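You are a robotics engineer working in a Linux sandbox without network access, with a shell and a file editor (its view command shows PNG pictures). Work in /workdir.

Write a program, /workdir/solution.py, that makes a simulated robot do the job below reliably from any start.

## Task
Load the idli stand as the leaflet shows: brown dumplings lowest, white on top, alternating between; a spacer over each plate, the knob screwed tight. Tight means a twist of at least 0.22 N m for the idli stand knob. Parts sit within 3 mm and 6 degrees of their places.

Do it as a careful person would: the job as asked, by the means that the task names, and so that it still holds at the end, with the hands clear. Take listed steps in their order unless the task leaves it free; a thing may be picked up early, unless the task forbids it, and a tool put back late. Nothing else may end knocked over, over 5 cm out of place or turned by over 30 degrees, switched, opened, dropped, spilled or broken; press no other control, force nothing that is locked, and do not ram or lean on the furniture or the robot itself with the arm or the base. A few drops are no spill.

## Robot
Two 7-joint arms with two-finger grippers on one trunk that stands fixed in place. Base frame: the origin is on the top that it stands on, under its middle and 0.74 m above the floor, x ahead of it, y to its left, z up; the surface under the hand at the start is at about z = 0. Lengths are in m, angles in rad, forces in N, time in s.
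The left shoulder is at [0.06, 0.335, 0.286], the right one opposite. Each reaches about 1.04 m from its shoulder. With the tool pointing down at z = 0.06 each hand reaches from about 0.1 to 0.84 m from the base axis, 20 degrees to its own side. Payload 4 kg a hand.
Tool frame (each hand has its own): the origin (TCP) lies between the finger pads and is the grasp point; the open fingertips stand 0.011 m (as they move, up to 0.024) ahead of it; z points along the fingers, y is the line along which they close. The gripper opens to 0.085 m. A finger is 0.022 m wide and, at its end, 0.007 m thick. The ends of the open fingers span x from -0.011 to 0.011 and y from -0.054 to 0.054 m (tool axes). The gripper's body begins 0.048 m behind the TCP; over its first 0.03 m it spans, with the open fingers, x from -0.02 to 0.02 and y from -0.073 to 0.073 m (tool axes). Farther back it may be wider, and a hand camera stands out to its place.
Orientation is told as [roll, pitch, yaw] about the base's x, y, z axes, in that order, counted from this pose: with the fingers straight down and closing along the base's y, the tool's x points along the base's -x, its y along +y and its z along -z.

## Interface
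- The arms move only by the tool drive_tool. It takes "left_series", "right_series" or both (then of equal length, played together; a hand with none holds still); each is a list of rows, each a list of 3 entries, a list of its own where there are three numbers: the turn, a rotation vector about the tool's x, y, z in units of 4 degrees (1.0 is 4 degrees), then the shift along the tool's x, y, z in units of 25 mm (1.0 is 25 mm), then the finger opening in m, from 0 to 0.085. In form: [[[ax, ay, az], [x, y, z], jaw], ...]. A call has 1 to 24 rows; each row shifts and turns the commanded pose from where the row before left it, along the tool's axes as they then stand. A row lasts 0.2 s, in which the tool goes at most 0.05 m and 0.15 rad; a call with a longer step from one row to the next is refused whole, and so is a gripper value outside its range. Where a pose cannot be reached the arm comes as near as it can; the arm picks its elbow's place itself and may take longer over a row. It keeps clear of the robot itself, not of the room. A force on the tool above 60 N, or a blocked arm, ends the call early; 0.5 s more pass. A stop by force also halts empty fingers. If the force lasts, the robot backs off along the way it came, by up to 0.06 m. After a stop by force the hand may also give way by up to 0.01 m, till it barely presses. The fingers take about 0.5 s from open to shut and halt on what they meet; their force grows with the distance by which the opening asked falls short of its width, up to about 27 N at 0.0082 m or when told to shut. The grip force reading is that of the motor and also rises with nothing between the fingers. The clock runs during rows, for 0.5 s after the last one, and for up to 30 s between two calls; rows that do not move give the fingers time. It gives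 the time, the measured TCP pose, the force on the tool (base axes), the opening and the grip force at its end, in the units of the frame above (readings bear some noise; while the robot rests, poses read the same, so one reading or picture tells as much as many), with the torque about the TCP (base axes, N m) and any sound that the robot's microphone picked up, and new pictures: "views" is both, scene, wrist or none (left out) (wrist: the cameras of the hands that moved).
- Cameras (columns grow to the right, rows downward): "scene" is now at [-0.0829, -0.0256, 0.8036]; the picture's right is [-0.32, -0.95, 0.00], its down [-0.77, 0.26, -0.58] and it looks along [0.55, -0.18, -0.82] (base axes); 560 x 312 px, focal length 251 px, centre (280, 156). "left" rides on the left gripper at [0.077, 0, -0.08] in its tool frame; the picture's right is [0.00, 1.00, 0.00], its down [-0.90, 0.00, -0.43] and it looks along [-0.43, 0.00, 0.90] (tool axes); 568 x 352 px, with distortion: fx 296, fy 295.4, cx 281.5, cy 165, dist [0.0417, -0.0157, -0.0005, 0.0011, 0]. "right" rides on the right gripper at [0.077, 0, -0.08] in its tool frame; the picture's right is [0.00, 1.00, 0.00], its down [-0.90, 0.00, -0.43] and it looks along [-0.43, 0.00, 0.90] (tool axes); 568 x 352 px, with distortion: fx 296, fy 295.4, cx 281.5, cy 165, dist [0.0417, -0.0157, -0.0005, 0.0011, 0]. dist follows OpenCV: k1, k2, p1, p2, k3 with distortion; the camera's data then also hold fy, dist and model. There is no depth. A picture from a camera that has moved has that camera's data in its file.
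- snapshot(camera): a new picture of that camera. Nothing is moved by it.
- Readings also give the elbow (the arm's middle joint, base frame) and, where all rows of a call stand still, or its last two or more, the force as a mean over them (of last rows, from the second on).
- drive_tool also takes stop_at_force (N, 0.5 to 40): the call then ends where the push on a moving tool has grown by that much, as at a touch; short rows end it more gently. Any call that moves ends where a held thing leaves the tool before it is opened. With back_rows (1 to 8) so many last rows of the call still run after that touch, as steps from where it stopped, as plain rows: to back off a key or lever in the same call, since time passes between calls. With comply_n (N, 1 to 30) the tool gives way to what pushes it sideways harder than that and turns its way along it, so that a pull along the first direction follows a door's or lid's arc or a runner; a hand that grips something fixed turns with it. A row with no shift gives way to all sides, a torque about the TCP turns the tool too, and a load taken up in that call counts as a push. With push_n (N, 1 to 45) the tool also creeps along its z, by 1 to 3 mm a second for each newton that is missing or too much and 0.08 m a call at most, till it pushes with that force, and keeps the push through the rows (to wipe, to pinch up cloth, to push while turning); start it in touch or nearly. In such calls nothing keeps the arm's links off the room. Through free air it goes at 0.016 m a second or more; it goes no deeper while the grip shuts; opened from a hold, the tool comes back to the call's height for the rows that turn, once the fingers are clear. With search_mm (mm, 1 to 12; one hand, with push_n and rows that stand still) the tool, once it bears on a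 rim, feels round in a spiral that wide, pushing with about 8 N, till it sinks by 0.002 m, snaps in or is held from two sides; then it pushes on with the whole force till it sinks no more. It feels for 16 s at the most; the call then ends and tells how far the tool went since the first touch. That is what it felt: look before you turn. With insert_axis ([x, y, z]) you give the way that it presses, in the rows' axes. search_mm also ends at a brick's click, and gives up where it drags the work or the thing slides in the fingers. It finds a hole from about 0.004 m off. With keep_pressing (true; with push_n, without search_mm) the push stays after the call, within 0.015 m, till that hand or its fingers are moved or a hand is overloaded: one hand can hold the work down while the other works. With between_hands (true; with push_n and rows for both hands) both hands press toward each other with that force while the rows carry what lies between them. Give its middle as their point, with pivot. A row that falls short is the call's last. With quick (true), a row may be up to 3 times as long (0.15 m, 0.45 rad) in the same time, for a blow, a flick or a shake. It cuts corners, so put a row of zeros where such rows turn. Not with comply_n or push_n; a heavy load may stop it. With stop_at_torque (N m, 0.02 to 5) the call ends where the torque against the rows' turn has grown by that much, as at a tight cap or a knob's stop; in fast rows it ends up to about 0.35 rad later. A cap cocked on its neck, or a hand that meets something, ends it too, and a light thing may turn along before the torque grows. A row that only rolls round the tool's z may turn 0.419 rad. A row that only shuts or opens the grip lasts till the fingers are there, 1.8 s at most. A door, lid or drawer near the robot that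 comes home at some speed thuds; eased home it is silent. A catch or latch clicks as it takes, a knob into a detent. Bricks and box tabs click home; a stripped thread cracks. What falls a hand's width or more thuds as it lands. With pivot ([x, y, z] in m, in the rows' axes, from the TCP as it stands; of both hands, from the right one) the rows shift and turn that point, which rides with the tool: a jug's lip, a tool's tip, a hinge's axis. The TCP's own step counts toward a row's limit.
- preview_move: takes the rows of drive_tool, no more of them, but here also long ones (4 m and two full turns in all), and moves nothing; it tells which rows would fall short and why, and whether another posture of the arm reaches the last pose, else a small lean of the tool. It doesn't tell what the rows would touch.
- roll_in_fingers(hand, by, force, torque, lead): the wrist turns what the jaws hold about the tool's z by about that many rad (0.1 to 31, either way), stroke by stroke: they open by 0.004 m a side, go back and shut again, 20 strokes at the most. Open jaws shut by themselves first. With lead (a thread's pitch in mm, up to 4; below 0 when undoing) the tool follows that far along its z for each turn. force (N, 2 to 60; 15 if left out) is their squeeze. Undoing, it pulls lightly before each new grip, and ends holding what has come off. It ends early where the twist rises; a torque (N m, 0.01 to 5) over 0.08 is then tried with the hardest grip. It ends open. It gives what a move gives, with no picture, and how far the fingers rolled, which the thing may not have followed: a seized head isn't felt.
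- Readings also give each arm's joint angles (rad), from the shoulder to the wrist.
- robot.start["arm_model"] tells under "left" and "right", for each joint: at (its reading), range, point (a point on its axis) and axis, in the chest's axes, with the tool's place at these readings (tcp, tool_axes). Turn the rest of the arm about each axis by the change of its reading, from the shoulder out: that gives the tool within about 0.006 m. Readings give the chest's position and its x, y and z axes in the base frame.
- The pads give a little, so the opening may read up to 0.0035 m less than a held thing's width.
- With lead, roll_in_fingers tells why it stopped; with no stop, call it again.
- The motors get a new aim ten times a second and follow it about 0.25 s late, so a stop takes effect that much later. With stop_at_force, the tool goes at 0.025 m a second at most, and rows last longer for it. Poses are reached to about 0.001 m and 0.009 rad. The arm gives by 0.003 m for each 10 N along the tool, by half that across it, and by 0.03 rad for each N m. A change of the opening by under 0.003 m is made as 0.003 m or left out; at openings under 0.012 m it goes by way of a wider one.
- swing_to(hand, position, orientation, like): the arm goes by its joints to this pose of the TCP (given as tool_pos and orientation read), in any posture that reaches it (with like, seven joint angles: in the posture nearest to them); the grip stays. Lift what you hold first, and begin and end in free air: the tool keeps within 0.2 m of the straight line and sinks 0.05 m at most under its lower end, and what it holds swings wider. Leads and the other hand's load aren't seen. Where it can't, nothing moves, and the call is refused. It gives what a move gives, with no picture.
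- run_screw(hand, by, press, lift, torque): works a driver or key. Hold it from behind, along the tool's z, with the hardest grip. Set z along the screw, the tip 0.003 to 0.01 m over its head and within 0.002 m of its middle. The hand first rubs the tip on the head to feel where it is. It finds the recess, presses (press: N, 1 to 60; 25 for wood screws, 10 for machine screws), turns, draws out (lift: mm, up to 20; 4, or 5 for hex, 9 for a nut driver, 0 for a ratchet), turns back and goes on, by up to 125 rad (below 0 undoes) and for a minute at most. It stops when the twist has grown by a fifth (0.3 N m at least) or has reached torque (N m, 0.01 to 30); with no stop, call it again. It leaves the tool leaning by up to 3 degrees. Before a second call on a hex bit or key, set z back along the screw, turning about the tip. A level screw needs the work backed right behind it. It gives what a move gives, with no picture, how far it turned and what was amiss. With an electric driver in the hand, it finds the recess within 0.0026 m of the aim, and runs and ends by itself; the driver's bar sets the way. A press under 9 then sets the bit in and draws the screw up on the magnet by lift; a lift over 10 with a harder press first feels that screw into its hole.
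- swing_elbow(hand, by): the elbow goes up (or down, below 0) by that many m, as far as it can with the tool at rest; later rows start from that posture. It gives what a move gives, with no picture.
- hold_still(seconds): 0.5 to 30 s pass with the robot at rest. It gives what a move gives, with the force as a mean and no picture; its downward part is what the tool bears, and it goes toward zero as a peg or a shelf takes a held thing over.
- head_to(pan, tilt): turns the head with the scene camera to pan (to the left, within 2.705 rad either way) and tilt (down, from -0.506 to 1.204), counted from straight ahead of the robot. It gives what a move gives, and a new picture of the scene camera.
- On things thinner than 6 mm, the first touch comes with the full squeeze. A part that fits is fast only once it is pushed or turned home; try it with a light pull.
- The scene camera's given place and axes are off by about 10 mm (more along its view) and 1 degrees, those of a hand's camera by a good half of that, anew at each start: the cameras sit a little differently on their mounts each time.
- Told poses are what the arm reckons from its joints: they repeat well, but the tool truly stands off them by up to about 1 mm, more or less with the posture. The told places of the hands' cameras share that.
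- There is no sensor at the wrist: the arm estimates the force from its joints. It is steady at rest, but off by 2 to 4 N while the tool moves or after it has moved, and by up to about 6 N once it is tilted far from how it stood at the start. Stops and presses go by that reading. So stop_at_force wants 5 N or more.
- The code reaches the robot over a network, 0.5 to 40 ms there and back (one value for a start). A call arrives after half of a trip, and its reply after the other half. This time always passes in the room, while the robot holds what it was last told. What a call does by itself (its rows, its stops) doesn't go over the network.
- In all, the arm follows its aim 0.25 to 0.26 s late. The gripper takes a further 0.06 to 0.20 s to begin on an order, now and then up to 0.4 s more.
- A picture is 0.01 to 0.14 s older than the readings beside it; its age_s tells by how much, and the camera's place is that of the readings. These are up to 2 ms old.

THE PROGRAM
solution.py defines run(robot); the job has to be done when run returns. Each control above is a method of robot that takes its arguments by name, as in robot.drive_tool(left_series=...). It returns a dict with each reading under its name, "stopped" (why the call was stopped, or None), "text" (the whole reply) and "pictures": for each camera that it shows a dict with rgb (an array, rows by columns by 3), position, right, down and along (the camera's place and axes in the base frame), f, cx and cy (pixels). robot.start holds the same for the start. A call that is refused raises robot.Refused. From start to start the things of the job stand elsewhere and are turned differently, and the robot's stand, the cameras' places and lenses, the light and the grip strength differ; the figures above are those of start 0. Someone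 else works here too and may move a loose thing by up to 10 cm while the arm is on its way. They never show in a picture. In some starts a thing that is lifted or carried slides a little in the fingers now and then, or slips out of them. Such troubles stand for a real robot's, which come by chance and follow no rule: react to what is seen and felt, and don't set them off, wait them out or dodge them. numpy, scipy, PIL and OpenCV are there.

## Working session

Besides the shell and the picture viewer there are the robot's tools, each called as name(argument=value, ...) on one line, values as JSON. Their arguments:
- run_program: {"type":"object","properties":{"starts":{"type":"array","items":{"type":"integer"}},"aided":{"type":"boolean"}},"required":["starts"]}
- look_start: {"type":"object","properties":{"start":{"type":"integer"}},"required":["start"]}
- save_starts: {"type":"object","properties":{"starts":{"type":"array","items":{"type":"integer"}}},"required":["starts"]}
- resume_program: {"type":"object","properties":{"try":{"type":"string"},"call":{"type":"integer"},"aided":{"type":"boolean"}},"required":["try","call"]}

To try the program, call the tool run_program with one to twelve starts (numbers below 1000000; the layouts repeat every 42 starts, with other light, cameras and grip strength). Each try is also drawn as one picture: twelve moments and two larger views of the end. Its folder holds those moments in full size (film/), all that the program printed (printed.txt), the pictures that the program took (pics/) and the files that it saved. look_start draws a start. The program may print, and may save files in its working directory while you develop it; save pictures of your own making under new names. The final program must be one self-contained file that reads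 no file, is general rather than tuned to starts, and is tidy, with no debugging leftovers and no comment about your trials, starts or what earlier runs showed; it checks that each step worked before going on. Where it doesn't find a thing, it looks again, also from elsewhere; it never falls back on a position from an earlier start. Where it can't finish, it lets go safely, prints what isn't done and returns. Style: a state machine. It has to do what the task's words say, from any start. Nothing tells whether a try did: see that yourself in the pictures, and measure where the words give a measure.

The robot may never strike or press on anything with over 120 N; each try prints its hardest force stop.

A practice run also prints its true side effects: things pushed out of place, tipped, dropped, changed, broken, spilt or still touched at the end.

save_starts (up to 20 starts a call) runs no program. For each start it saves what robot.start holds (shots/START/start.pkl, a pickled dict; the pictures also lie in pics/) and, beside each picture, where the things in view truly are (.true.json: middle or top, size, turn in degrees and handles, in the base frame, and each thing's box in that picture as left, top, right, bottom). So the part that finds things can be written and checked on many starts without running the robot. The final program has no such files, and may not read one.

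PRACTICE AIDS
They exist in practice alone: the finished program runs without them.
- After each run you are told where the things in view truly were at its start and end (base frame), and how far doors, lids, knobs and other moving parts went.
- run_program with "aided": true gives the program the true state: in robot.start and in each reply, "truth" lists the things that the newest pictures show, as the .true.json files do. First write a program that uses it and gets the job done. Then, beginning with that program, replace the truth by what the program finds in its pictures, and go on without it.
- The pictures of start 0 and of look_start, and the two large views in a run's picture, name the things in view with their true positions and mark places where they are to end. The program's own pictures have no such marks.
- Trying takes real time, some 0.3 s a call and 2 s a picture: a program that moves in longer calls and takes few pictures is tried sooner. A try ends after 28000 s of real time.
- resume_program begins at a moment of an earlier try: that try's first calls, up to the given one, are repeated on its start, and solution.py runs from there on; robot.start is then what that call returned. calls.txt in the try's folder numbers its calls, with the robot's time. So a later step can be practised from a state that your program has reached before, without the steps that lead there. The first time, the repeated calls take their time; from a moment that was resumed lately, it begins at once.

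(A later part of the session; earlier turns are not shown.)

```bash
cd /workdir; ls; ls src dev; wc -l src/*.py; ls runs/024_start4; cat runs/024_start4/log.txt | head -150
```

```text
dev
pics
runs
shots
solution.py
src
start0
dev:
build.py
col.py
core.py
crop.py
lay.py
lib0.py
lib1.py
m1.png
m2.png
meas.py
meas2.py
mont.py
o1.txt
o2.txt
p1.py
p2.py
p3.py
t1.py
t2.py
t3.py
tab.py
top.py
tri.py
w.py
x0.pkl
x1.py
x1b.py

src:
a_head.py
b_arm.py
d_view.py
e_room.py
f_things.py
f_when_seen.py
g_plan.py
h_world.py
k_rig.py
m_job.py
   86 src/a_head.py
  110 src/b_arm.py
   83 src/d_view.py
  122 src/e_room.py
  120 src/f_things.py
  219 src/f_when_seen.py
  149 src/g_plan.py
  255 src/h_world.py
  161 src/k_rig.py
  516 src/m_job.py
 1821 total
calls.txt
film
film.png
log.txt
looks.pkl
pics
printed.txt
solution.py
survey [0] looks 0-1 t24 r13 table [564.9 -63.3   0. ] 179 leaflet [ 404.9 -385.8    0. ] tray [ 286.2 -108.3    0. ] 10
search [11] looks 2-7 t58 r38 lacking [0, 0, 0, 0, 0]
choose [23] looks 8-7 t58 r38 #0 plate right lean 47 cost 0.8 from [790.6 112.5   0. ] to [514.6 179.5  22. ] -> CALIBRATE
   mount [-0.02, 0.15, -1.04] [-7.5  3.5  0.1] scatter 0.34 [12, 10, 12, 12, 12, 12]
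calibrate [23] looks 8-13 t101 r59 
choose [39] looks 14-13 t101 r59 #0 plate right lean 47 cost 0.7 from [790.6 112.5   0. ] to [514.6 179.5  22. ] -> AIM
aim [39] looks 14-14 t105 r61 top err [-0. -0.  0.] tilt0/0
   part err [-0.1 -2.1  0. ] yaw0.8 tilt0/0
   hold 0.0209 20.9
   load 16 True before [ 0.4 -0.8  0.8] yaw0.6 tilt1/0 after [-0.3 -0.7 -1.3] yaw0.5 tilt1/0 w 0.0209 20.5
carry [48] looks 16-16 t120 r72 top err [-0. -0.  0.] tilt0/0
     * 57 drive_tool stopped in row 4 (right hand): the force on the tool changed by as much as   [515.1 172.8 201.4] F [-0.6, -1.2, 0.0] Tz -0.03 w 0.0209 21.1
     * 59 drive_tool stopped in row 4 (right hand): it sank and bears again, or is held from two ['the right tool went since the first touch: [0.0027, -0.0036, -0.0112]'] [518.  169.3 190.1] F [-0.1, -1.3, 1.0] Tz 0.0 w 0.0209 21.0
     * 61 drive_tool stopped in row 3 (right hand): the force on the tool changed by as much as   [517.8 169.4 190.1] F [0.0, -1.6, 0.1] Tz 0.01 w 0.0209 20.8
     * 63 drive_tool  ['the right tool went since the first touch: [0.0017, -0.0058, -0.0851]'] [519.8 163.3 104.7] F [0.5, -0.8, -3.4] Tz 0.07 w 0.0209 21.2
thread [51] looks 17-16 t154 r97 
check [68] looks 17-17 TROUBLE plate of tier 1 is not seen in its place
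recover [69] looks 18-17 t156 r99 
choose [72] looks 18-17 t156 r99 #0 plate right lean 47 cost 0.7 from [786.9 111.9   0. ] to [514.6 179.5  22. ] -> SEARCH
search [72] looks 18-41 t300 r192 lacking [1, 0, 0, 0, 0]
choose [130] looks 42-41 t300 r192 #0 plate right lean 47 cost 0.8 from [ 660.6 -135.3    0. ] to [510. 181.  22.] -> AIM
aim [130] looks 42-44 TROUBLE the stand was not where it had been
recover [139] looks 45-44 t325 r204 
choose [142] looks 45-44 t325 r204 #0 plate right lean 47 cost 0.7 from [ 660.6 -135.3    0. ] to [510. 181.  22.] -> AIM
aim [142] looks 45-47 TROUBLE the stand was not where it had been
recover [148] looks 48-47 t335 r211 
choose [151] looks 48-47 t335 r212 #0 plate right lean 47 cost 0.7 from [ 660.6 -135.3    0. ] to [510. 181.  22.] -> AIM
aim [151] looks 48-50 TROUBLE the stand was not where it had been
recover [157] looks 51-50 t346 r218 
choose [160] looks 51-50 t346 r218 #0 plate right lean 47 cost 0.7 from [ 660.6 -135.3    0. ] to [510. 181.  22.] -> AIM
aim [160] looks 51-53 TROUBLE the stand was not where it had been
recover [166] looks 54-53 t356 r225 
choose [169] looks 54-53 t356 r226 #0 plate right lean 47 cost 0.7 from [ 660.6 -135.3    0. ] to [510. 181.  22.] -> AIM
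aim [169] looks 54-56 TROUBLE the stand was not where it had been
recover [175] looks 57-56 t366 r232 
choose [178] looks 57-56 t366 r233 #0 plate left lean 47 cost 1.0 from [ 660.6 -135.3    0. ] to [510. 181.  22.] -> CALIBRATE
   mount [-0.43, 0.42, 0.11] [ 0.9 -4.1 13. ] scatter 0.14 [12, 12, 12, 12, 12, 12]
calibrate [178] looks 57-62 t406 r251 
choose [195] looks 63-62 t406 r252 #0 plate right lean 47 cost 0.8 from [ 660.6 -135.3    0. ] to [510. 181.  22.] -> AIM
aim [195] looks 63-65 TROUBLE the stand was not where it had been
recover [206] looks 66-65 t433 r265 
choose [209] looks 66-65 t433 r265 #0 plate left lean 47 cost 1.0 from [ 660.6 -135.3    0. ] to [510. 181.  22.] -> AIM
aim [209] looks 66-68 TROUBLE the stand was not where it had been
recover [218] looks 69-68 t453 r276 
choose [221] looks 69-68 t453 r276 #0 plate right lean 47 cost 0.8 from [ 660.6 -135.3    0. ] to [510. 181.  22.] -> AIM
aim [221] looks 69-71 TROUBLE the stand was not where it had been
recover [230] looks 72-71 t475 r287 
choose [233] looks 72-71 t475 r287 #0 plate left lean 47 cost 1.0 from [ 660.6 -135.3    0. ] to [510. 181.  22.] -> AIM
aim [233] looks 72-74 TROUBLE the stand was not where it had been
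recover [242] looks 75-74 t495 r297 
choose [245] looks 75-74 t495 r298 #0 plate right lean 47 cost 0.8 from [ 660.6 -135.3    0. ] to [510. 181.  22.] -> AIM
aim [245] looks 75-77 TROUBLE the stand was not where it had been
recover [254] looks 78-77 t518 r308 
choose [257] looks 78-77 t518 r309 #0 plate left lean 47 cost 1.0 from [ 660.6 -135.3    0. ] to [510. 181.  22.] -> AIM
aim [257] looks 78-80 TROUBLE the stand was not where it had been
recover [265] looks 81-80 t537 r318 
choose [268] looks 81-80 t537 r318 #0 plate left lean 54 cost 1.3 from [ 660.6 -135.3    0. ] to [510. 181.  22.] -> AIM
aim [268] looks 81-83 TROUBLE the stand was not where it had been
give_up [274] looks 84-83 t545 r324 
```

```bash
cd /workdir; cat src/m_job.py
```

```text
# ---------------------------------------------------------------- the job

@dataclass(frozen=True)
class Step:
    """One part of the leaflet's build."""
    kind: Kind
    tier: int
    well: int = 0

    def __str__(self):
        return "the knob" if self.kind is KNOB else f"{self.kind.name} of tier {self.tier + 1}"


FILLINGS = ((BROWN,) * 4, (BROWN, WHITE) * 2, (WHITE,) * 4)
RECIPE = [step for tier, filling in enumerate(FILLINGS) for step in (
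    Step(PLATE, tier), Step(SPACER, tier), *(Step(kind, tier, well) for well, kind in enumerate(filling)))]
RECIPE.append(Step(KNOB, len(FILLINGS)))

MOST_TRIES, MOST_TROUBLES = 12, 60
PITCH = 0.00125
SEAT_TWIST, PROOF_TWIST = 0.45, 0.33

State = Enum("State", "SURVEY SEARCH CHOOSE CALIBRATE AIM PICK CARRY THREAD SET_DOWN SCREW CHECK "
                      "RECOVER FINISH GIVE_UP END")


class Job:
    """The state machine. Each state is the method of that name, and returns the next state."""

    def __init__(self, robot):
        self.rig = Rig(robot)
        self.world = World({side: hand.arm for side, hand in self.rig.hands.items()})
        self.hand = self.rig.hands["right"]     # the hand at work; the other one is parked
        self.plan = None                        # the transfer under way
        self.done = 0                           # steps of the recipe that are done
        self.tries = 0                          # setbacks at the present step
        self.troubles = 0
        self.hints = []                         # where missing parts were last known to be
        self.written_off = 0                    # parts that the last search did not find

    def run(self):
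        state = State.SURVEY
        while state is not State.END:
            try:
                state = getattr(self, state.name.lower())()
            except Trouble as trouble:
                print(f"{state.name}: {trouble}")
                self.tries += 1
                self.troubles += 1
                if state in (State.FINISH, State.GIVE_UP):
                    state = State.END
                elif self.tries > MOST_TRIES or self.troubles > MOST_TROUBLES:
                    state = State.GIVE_UP
                else:
                    state = State.RECOVER if self.world.tray else State.SURVEY

    # ------------------------------------------------------------ helpers

    def joints(self):
        return {side: hand.joints for side, hand in self.rig.hands.items()}

    def goal(self):
        """Where the present step's part belongs, by the latest look at the stand."""
        step, top = RECIPE[self.done], self.world.top()
        seat = at_height(top.at, COLLAR_TOP + TIER * step.tier)
        if step.kind is PLATE:
            first = self.world.stack[0] if self.world.stack else top
            return Thing(PLATE, seat, turn(2, first.yaw + 45 * DEG * step.tier))
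        if step.kind in DUMPLINGS:
            return Thing(step.kind, well_of(top, step.well))
        return Thing(step.kind, seat + HUB_TOP * UP * (step.kind is SPACER))

    def building(self):
        """Whether the transfer under way goes onto the stand, rather than to a spot on the table."""
        return self.world.on_stand(self.plan.goal)

    def follow(self, hand, goal, obstacles):
        if travel_cost(hand.joints, goal) < 0.02:
            return
        upright = hand.pose[1].T @ UP if hand.load else None
        stops = route(hand.arm, obstacles, hand.joints, goal, hand.balls(), upright)
        if stops is None:
            raise Trouble(f"no free way for the {hand.side} arm")
        for joints in stops:
            hand.swing(joints)

    def park(self, hand):
        other = self.rig.hands[opposite(hand.side)]
        if travel_cost(hand.joints, self.world.parked[hand.side]) > 0.3:
            self.follow(hand, self.world.parked[hand.side], self.world.obstacles((other.side, other.joints)))

    def travel(self, side, joints):
        """Makes this the hand at work and takes it to a posture."""
        self.park(self.rig.hands[opposite(side)])
        self.hand = self.rig.hands[side]
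        self.follow(self.hand, joints, self.world.around(side))

    def look_at(self, point, distance, sides=SIDES):
        """A picture of a point from above, by the hand that gets one most easily; None if neither does."""
        options = [(cost + 0.3 * travel_cost(joints, self.rig.hands[side].joints) + (side != self.hand.side),
                    side, joints)
                   for side in sides for cost, joints in self.world.viewpoints(side, point, distance, (0, 20, 40))]
        if not options:
            return None
        self.travel(*min(options, key=lambda option: option[0])[1:])
        return self.hand.look()

    def observe(self, view):
        before = list(self.world.loose)
        seen = self.world.observe(view)
        self.hints += [part.at for part in before if part not in self.world.loose]
        return seen

    def missing(self):
        return sum(max(self.world.lacking(kind), 0) for kind in SUPPLY) + (self.world.stand is None)

    # ------------------------------------------------------------ getting to know the table

    def survey(self):
        """Finds the table, the leaflet and the tray, and gets both arms out of the way."""
        world = self.world
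        views = [self.rig.masked(View(self.rig.robot.snapshot(camera="scene")["pictures"]["scene"]))]
        for hand in self.rig.hands.values():
            hand.move(at_height(hand.pose[0], 0.45), step=0.04)
        views += [self.rig.look_from_head(pan, 0.95) for pan in (-0.7, 0.7, 0.0)]
        world.table, world.leaflet = find_leaflet(views, find_table(views))
        world.choose_parking()
        tray = find_tray(views, world.table.centre, 0.7, 0.006)
        view = self.look_at(world.leaflet.world((0, -LEAFLET_DEPTH / 2, 0)), 0.42)
        if view:
            rough, world.leaflet = world.leaflet, refine_leaflet([view], world.leaflet)
            world.table = Patch(world.table.centre + world.leaflet.centre - rough.centre,
                                world.leaflet.heading, TABLE_SIZE)
        view = self.look_at(tray.centre, 0.40)
        if view is None:
            raise Trouble("neither hand can look at the tray")
        world.tray = find_tray([view], tray.centre, 0.24, 0.002)
        self.observe(view)
        return State.SEARCH

    def search(self):
        """Looks over the table, closer and from elsewhere each round, until no part is missing."""
        world = self.world
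        looks = [(at_height(hint, 0), distance) for distance in (0.30, 0.40) for hint in self.hints[-2:]]
        for distance, columns, rows in ((0.40, (0, -0.3, 0.3), (0.08, -0.18)),
                                        (0.32, (-0.12, 0.12, -0.36, 0.36, -0.56, 0.56), (0.14, -0.08, -0.3))):
            looks += [(world.table.world((x, y, 0)), distance) for x in columns for y in rows]
        for point, distance in looks:
            if not self.missing():
                break
            view = self.look_at(point, distance)
            if view:
                self.observe(view)
        self.hints, self.written_off = [], self.missing()
        if world.stand is None or not self.candidates():
            raise Trouble(f"nothing found for {RECIPE[self.done]}" if world.stand else "the stand is not found")
        return State.CHOOSE

    def calibrate(self):
        """Measures how the camera sits on the hand, from several views of one plate."""
        world, side = self.world, self.plan.side
        plates = [part for part in world.loose + [world.top()] if part.kind is PLATE]
        offers = [(plate, [joints for distance in (0.20, 0.27) for cost, joints in world.viewpoints(
            side, plate.middle, distance, (0, 22, -18)) if cost < 4]) for plate in plates]
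        plate, choices = max(offers, key=lambda offer: len(offer[1]))
        if len(choices) < 6:
            raise Trouble(f"the {side} hand has no good view of a plate")
        choices, arm = np.array(choices), world.arms[side]
        positions, axes = arm.forward(choices)[:2]
        traits = np.c_[axes[:, :, 0], 2 * axes[:, :, 2], 6 * positions]
        novelty, views, sightings = np.full(len(choices), 3.0), [], []
        for _ in range(9):
            best = np.argmax(novelty - 0.12 * travel_cost(choices, self.rig.hands[side].joints))
            novelty = np.minimum(novelty, np.linalg.norm(traits - traits[best], axis=1))
            self.travel(side, choices[best])
            view = self.hand.look()
            sighting = fit(view, sightings[0].thing if sightings else plate, STACKED, reach=0.012)
            if not recognised(sighting):
                self.observe(view)
                raise Trouble("the plate to measure the camera by is not where it was")
            if len(sighting.holes) >= 6:
                views.append(view)
                sightings.append(sighting)
            if len(views) == 6:
                break
        if len(views) < 4:
            raise Trouble("the plate's holes do not show well enough")
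        sightings[0].thing = Thing(PLATE, at_height(sightings[0].thing.at, plate.at[2]), turn(2, sightings[0].thing.yaw))
        mount, scatter = calibrate(views, sightings)
        if scatter > 1.2:
            raise Trouble("the pictures of the plate disagree")
        self.hand.mount = mount
        return State.CHOOSE

    # ------------------------------------------------------------ deciding

    def candidates(self):
        """The loose parts that would do for the present step, those nearest to the stand first."""
        parts = [part for part in self.world.loose if part.kind is RECIPE[self.done].kind]
        return sorted(parts, key=lambda part: gap(part.at, self.world.stand.at))

    def workable(self, options):
        """The first of these transfers for whose carrying there is a free way; later ones after setbacks."""
        skip = self.tries // 2 % max(len(options), 1)
        for option in (options[skip:] + options[:skip])[:5]:
            arm, part = self.world.arms[option.side], option.part
            position, axes = arm.forward(option.pick_joints)[:2]
            load = part.seen_from(position - self.world.hover(part) * UP, axes)
            balls = np.vstack([hand_balls(part.kind.width), load.balls()])
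            if route(arm, self.world.around(option.side, [part]), option.pick_joints, option.place_joints,
                     balls, axes.T @ UP):
                return option
        return None

    def staging(self, part, goal):
        """A transfer that puts a part where it can be taken for its goal."""
        world = self.world
        for point in world.free_spots(part)[::3][:25]:
            moved = Thing(part.kind, at_height(point, 0), turn(2, part.yaw))
            world.loose.remove(part)
            onward = world.transfers(moved, goal, world.parked)
            world.loose.append(part)
            plan = onward and onward[0].cost < 4 and self.workable(world.transfers(part, moved, self.joints()))
            if plan:
                return plan
        return None

    def preparation(self):
        """A transfer that is needed before building: the stand into reach, or a small part away from it."""
        world = self.world
        if not world.can_build_at(world.stand.at):
            spots = world.stand.at + np.vstack([ring(radius, 0, 16) for radius in (0.02, 0.03, 0.04, 0.046)])
            for point in spots:
                plan = world.can_build_at(point, 2.0) and self.workable(
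                    world.transfers(world.stand, Thing(STAND, point), self.joints()))
                if plan:
                    return plan
        for part in world.loose:
            if part.kind in (SPACER, KNOB) and not world.stays_in_reach(part):
                seat = Thing(part.kind, at_height(world.stand.at, COLLAR_TOP + TIER * (3 if part.kind is KNOB else 0.6)))
                plan = self.staging(part, seat)
                if plan:
                    return plan
        return None

    def choose(self):
        """Picks the next transfer."""
        if self.done == len(RECIPE):
            return State.FINISH
        if self.missing() > self.written_off or not self.world.stand or not self.candidates():
            return State.SEARCH
        goal, parts = self.goal(), self.candidates()
        plans = chain([self.preparation()] if self.done == 0 else [],
                      (self.workable(self.world.transfers(part, goal, self.joints())) for part in parts),
                      (self.staging(part, goal) for part in parts))
        self.plan = next(filter(None, plans), None)
        if self.plan is None:
            raise Trouble(f"no way found to place {RECIPE[self.done]}")
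        if self.rig.hands[self.plan.side].mount is None:
            return State.CALIBRATE
        return State.AIM if self.plan.goal.kind is PLATE and self.building() else State.PICK

    # ------------------------------------------------------------ one transfer

    def aim(self):
        """Finds the rod from where the plate will be held, as the plate will hide it."""
        self.travel(self.plan.side, self.plan.place_joints)
        view = self.hand.look()
        if self.world.follow_stand(view) is None:
            self.lose_stand()
        return State.PICK if gap(self.world.stand.at, self.plan.goal.at) < 0.012 else State.CHOOSE

    def lose_stand(self):
        """Looks for the stand round its last place."""
        for distance in (0.42, 0.34):
            view = self.look_at(self.world.top().at, distance)
            if view and self.world.follow_stand(view):
                break
        raise Trouble("the stand was not where it had been")

    def pick(self):
        """Looks at the part from above, takes it and lifts it."""
        world, plan = self.world, self.plan
        part, kind, planned = plan.part, plan.part.kind, plan.part.at.copy()
        self.travel(plan.side, plan.pick_joints)
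        hand = self.hand
        view = hand.look()
        sighting = fit(view, part, reach=0.008)
        if recognised(sighting) or world.on_stand(part) and sighting and sighting.support > 0.6:
            part.at, part.axes = sighting.thing.at, sighting.thing.axes
            self.observe(view)
        else:
            self.observe(view)
            if part in world.loose and gap(part.at, planned) < 0.012:
                world.loose.remove(part)
                self.hints.append(planned)
            raise Trouble(f"the {kind.name} is not where it was")
        free = world.approaches(plan.side, part, plan.lean, np.array([plan.pick_heading]), world.around(plan.side, [part]))
        if gap(part.at, planned) > 0.012 or not np.isfinite(free.cost).any():
            raise Trouble(f"the way down to the {kind.name} has to be planned anew")
        grip = part.at + grip_offset(kind, plan.pick_heading, plan.lean)
        hand.opening = kind.clear
        hand.move(grip + world.hover(part) * UP, tool_axes(plan.pick_heading, plan.lean))
        hand.reach(grip + 0.03 * UP)
        hand.reach(grip, step=0.008, stop_at_force=7)
        self.take_hold(hand, kind)
        hand.load = part.seen_from(*hand.pose)
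        hand.load.at[1] = 0
        if part in world.loose:
            world.loose.remove(part)
        hand.rise(world.hover(part) if kind is not STAND else 0.01, step=0.015)
        return State.CARRY

    @staticmethod
    def take_hold(hand, kind):
        """Shuts the fingers on a rigid part; closes in on a dumpling by steps that cannot crush it."""
        if kind in DUMPLINGS:
            for opening in (0.039, 0.036, 0.033):
                hand.grip(opening)
            if hand.reading("grasp_force") < 0.8:
                hand.grip(0.036)
                hand.grip(0.032)
        else:
            hand.grip(0.0)
            if abs(hand.width - kind.width) > 0.004:
                raise Trouble(f"the fingers did not shut on the {kind.name}")

    def check_load(self, view):
        """Measures how the part sits in the fingers; False if it is not seen there."""
        hand, kind = self.hand, self.hand.load.kind
        if kind not in DUMPLINGS and abs(hand.width - kind.width) > 0.004:
            return False
        along = turn(2, bearing((0, 0), hand.pose[1][:, 1]))
        ways = (freedom((0.0005, 0.003, 0.003), (0.05, 0.02, 0.02), along) if kind is PLATE
                else freedom((0.0005, 0.001 if kind in DUMPLINGS else 0.002, 0.002), (), along))
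        for reach in (0.003, 0.008):
            sighting = fit(view, hand.held, ways, reach)
            if in_fingers(sighting):
                hand.load = sighting.thing.seen_from(*hand.pose)
                return True
        return False

    def carry(self):
        """Brings the part over its place, and looks at both."""
        world, hand, kind = self.world, self.hand, self.hand.load.kind
        if kind is STAND:
            return State.SET_DOWN
        self.travel(hand.side, self.plan.place_joints)
        if kind is KNOB and self.building():
            hand.roll(-hand.roll_left(-1))
        view = hand.look()
        if not self.check_load(view):
            raise Trouble(f"the {kind.name} does not sit in the fingers as it did")
        if not self.building():
            return State.SET_DOWN
        if kind is not PLATE:
            view.cover(hand.held.place(1.1 * hand.held.skin(24)))
            if world.follow_stand(view) is None or gap(self.goal().at, self.plan.goal.at) > 0.015:
                raise Trouble("the stand is not where it was")
        return State.SCREW if kind is KNOB else State.SET_DOWN if kind in DUMPLINGS else State.THREAD

    def present(self, goal, z, **options):
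        """Holds the part level over a goal, with its base at height z."""
        hand, part = self.hand, self.hand.held
        axes = Rotation.align_vectors([UP], [part.axes[:, 2]])[0].as_matrix() @ hand.pose[1]
        if self.world.keyed(goal):
            axes = turn(2, wrap(goal.yaw - hand.load.carried_to(np.zeros(3), axes).yaw, 90 * DEG)) @ axes
        hand.reach(at_height(goal.at, z), axes, hand.load.at, **options)

    def let_go(self, opening):
        """Opens the fingers and goes straight up from the part."""
        hand, part = self.hand, self.hand.held
        hand.load = None
        hand.grip(opening)
        hand.rise(self.world.hover(part))
        hand.grip(0.085)

    def thread(self):
        """Lowers a plate or a spacer down the rod until it rests."""
        hand, goal = self.hand, self.goal()
        self.present(goal, ROD_TOP + 0.012)
        self.present(goal, ROD_TOP + 0.006, within=0.0004)
        for _ in range(5):
            hand.rise(goal.at[2] - 0.003 - hand.held.at[2], step=0.006, stop_at_force=6)
            stuck_at = hand.held.at[2]
            if stuck_at < goal.at[2] + 0.004:
                break
            hand.press_down(10)
            if hand.held.at[2] > stuck_at - 0.002:
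                if stuck_at < goal.at[2] + 0.009:
                    hand.rise(10 * ARM_GIVE)
                    break
                hand.press_down(8, search_mm=4)
            hand.rise(8 * ARM_GIVE)
        else:
            raise Trouble(f"the {goal.kind.name} does not go down the rod")
        self.let_go(goal.kind.clear)
        return State.CHECK

    def set_down(self):
        """Puts a dumpling into its well, or any part on the table."""
        hand, goal = self.hand, self.goal() if self.building() else self.plan.goal
        if goal.kind is not STAND:
            self.present(goal, max(hand.held.at[2] - 0.02, goal.at[2] + 0.015))
        self.present(goal, goal.at[2] + 0.012)
        if goal.kind in DUMPLINGS:
            self.present(goal, goal.at[2] + 0.002, step=0.005, within=0.0005)
        else:
            hand.rise(-0.016, step=0.004, stop_at_force=5)
        self.let_go(0.044 if goal.kind in DUMPLINGS else goal.kind.clear)
        if self.building():
            return State.CHECK
        if goal.kind is STAND:
            self.world.stand.at = goal.at
        else:
            self.world.loose.append(goal)
        self.observe(hand.look())
        return State.CHOOSE

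    def screw(self):
        """Starts the knob on its thread, runs it down stroke by stroke and proves it tight."""
        hand, goal = self.hand, self.goal()
        self.present(goal, ROD_TOP + 0.006, within=0.0004)
        hand.rise(-0.014, step=0.003, stop_at_force=6)
        hand.press_down(6)
        start, turned = hand.pose[0][2], hand.roll_left(1)
        hand.roll(turned, step=0.3, push_n=6)
        if start - hand.pose[0][2] < 0.5 * PITCH * turned / (2 * np.pi):
            raise Trouble("the knob did not catch the thread")
        hand.load, seat = None, at_height(hand.pose[0], goal.at[2] + 0.004) + grip_offset(KNOB, 0.0, 0.0)

        def regrip(back):
            hand.move(hand.pose[0])
            hand.grip(KNOB.clear)
            if back:
                hand.roll(-hand.roll_left(-1))
            hand.reach(seat, tool_axes(bearing((0, 0), hand.pose[1][:, 0]), 0.0))
            self.take_hold(hand, KNOB)

        for _ in range(11):
            regrip(back=True)
            stroke = hand.roll_left(1)
            if hand.roll(stroke, step=0.3, push_n=10 if turned < 25 else 20, stop_at_torque=SEAT_TWIST):
                regrip(back=hand.roll_left(1) < 1.2)
                if hand.roll(min(hand.roll_left(1), 1.8), step=0.09, push_n=20, stop_at_torque=PROOF_TWIST):
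                    break
            turned += stroke
        else:
            raise Trouble("the knob does not get tight")
        hand.move(hand.pose[0])
        hand.grip(KNOB.clear)
        hand.rise(0.07)
        hand.grip(0.085)
        return State.CHECK

    def check(self):
        """Looks whether the present step's part sits in its place."""
        world, view, kind = self.world, self.hand.look(), RECIPE[self.done].kind
        if kind is not PLATE and world.follow_stand(view) is None:
            self.lose_stand()
        goal = self.goal()
        if kind in DUMPLINGS:
            cover_rod(view, world.stand)
        sighting = fit(view, goal, STANDING if kind in DUMPLINGS else STACKED, 0.006)
        if not in_place(sighting, goal):
            raise Trouble(f"{RECIPE[self.done]} is not seen in its place")
        part = sighting.thing
        if kind in DUMPLINGS and gap(part.at, goal.at) > 0.0022 or world.keyed(goal) and (
                abs(wrap(part.yaw - goal.yaw, 90 * DEG)) > 3 * DEG):
            world.loose.append(Thing(kind, at_height(part.at, goal.at[2]), turn(2, part.yaw)))
            raise Trouble(f"{RECIPE[self.done]} has to be set right")
        world.stack.append(Thing(kind, goal.at, turn(2, part.yaw)))
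        self.done, self.tries = self.done + 1, 0
        self.observe(view)
        return State.CHOOSE

    # ------------------------------------------------------------ when it goes otherwise

    def recover(self):
        """Gets the hand clear, and finds out whether it still has its part."""
        hand = self.hand
        hand.aim = hand.pose
        if hand.load:
            self.hints.append(hand.held.at)
            if not self.check_load(hand.look()):
                hand.load = None
        if not hand.load:
            hand.grip(max(hand.opening, hand.width + 0.012) if hand.width < 0.07 else 0.085)
        near = self.world.stand and gap(hand.pose[0], self.world.stand.at) < 0.15
        hand.rise(max((ROD_TOP + 0.07 if near else 0.12) - hand.pose[0][2], 0.005), step=0.015)
        if hand.load:
            return State.CARRY
        hand.grip(0.085)
        return State.CHOOSE

    def finish(self):
        self.park(self.hand)
        print("The idli stand is loaded and its knob is tight.")
        return State.END

    def give_up(self):
        """Sets down what is in the hand, gets clear and tells what is left."""
        print("Not done:", ", ".join(map(str, RECIPE[self.done:])))
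        hand = self.hand
        hand.aim = hand.pose
        if hand.load:
            hand.rise(-hand.held.at[2], step=0.006, stop_at_force=5)
            hand.load = None
        hand.grip(min(hand.width + 0.02, 0.085))
        hand.move(at_height(hand.pose[0], max(hand.pose[0][2], ROD_TOP + 0.09)))
        return State.END


def run(robot):
    Job(robot).run()
```

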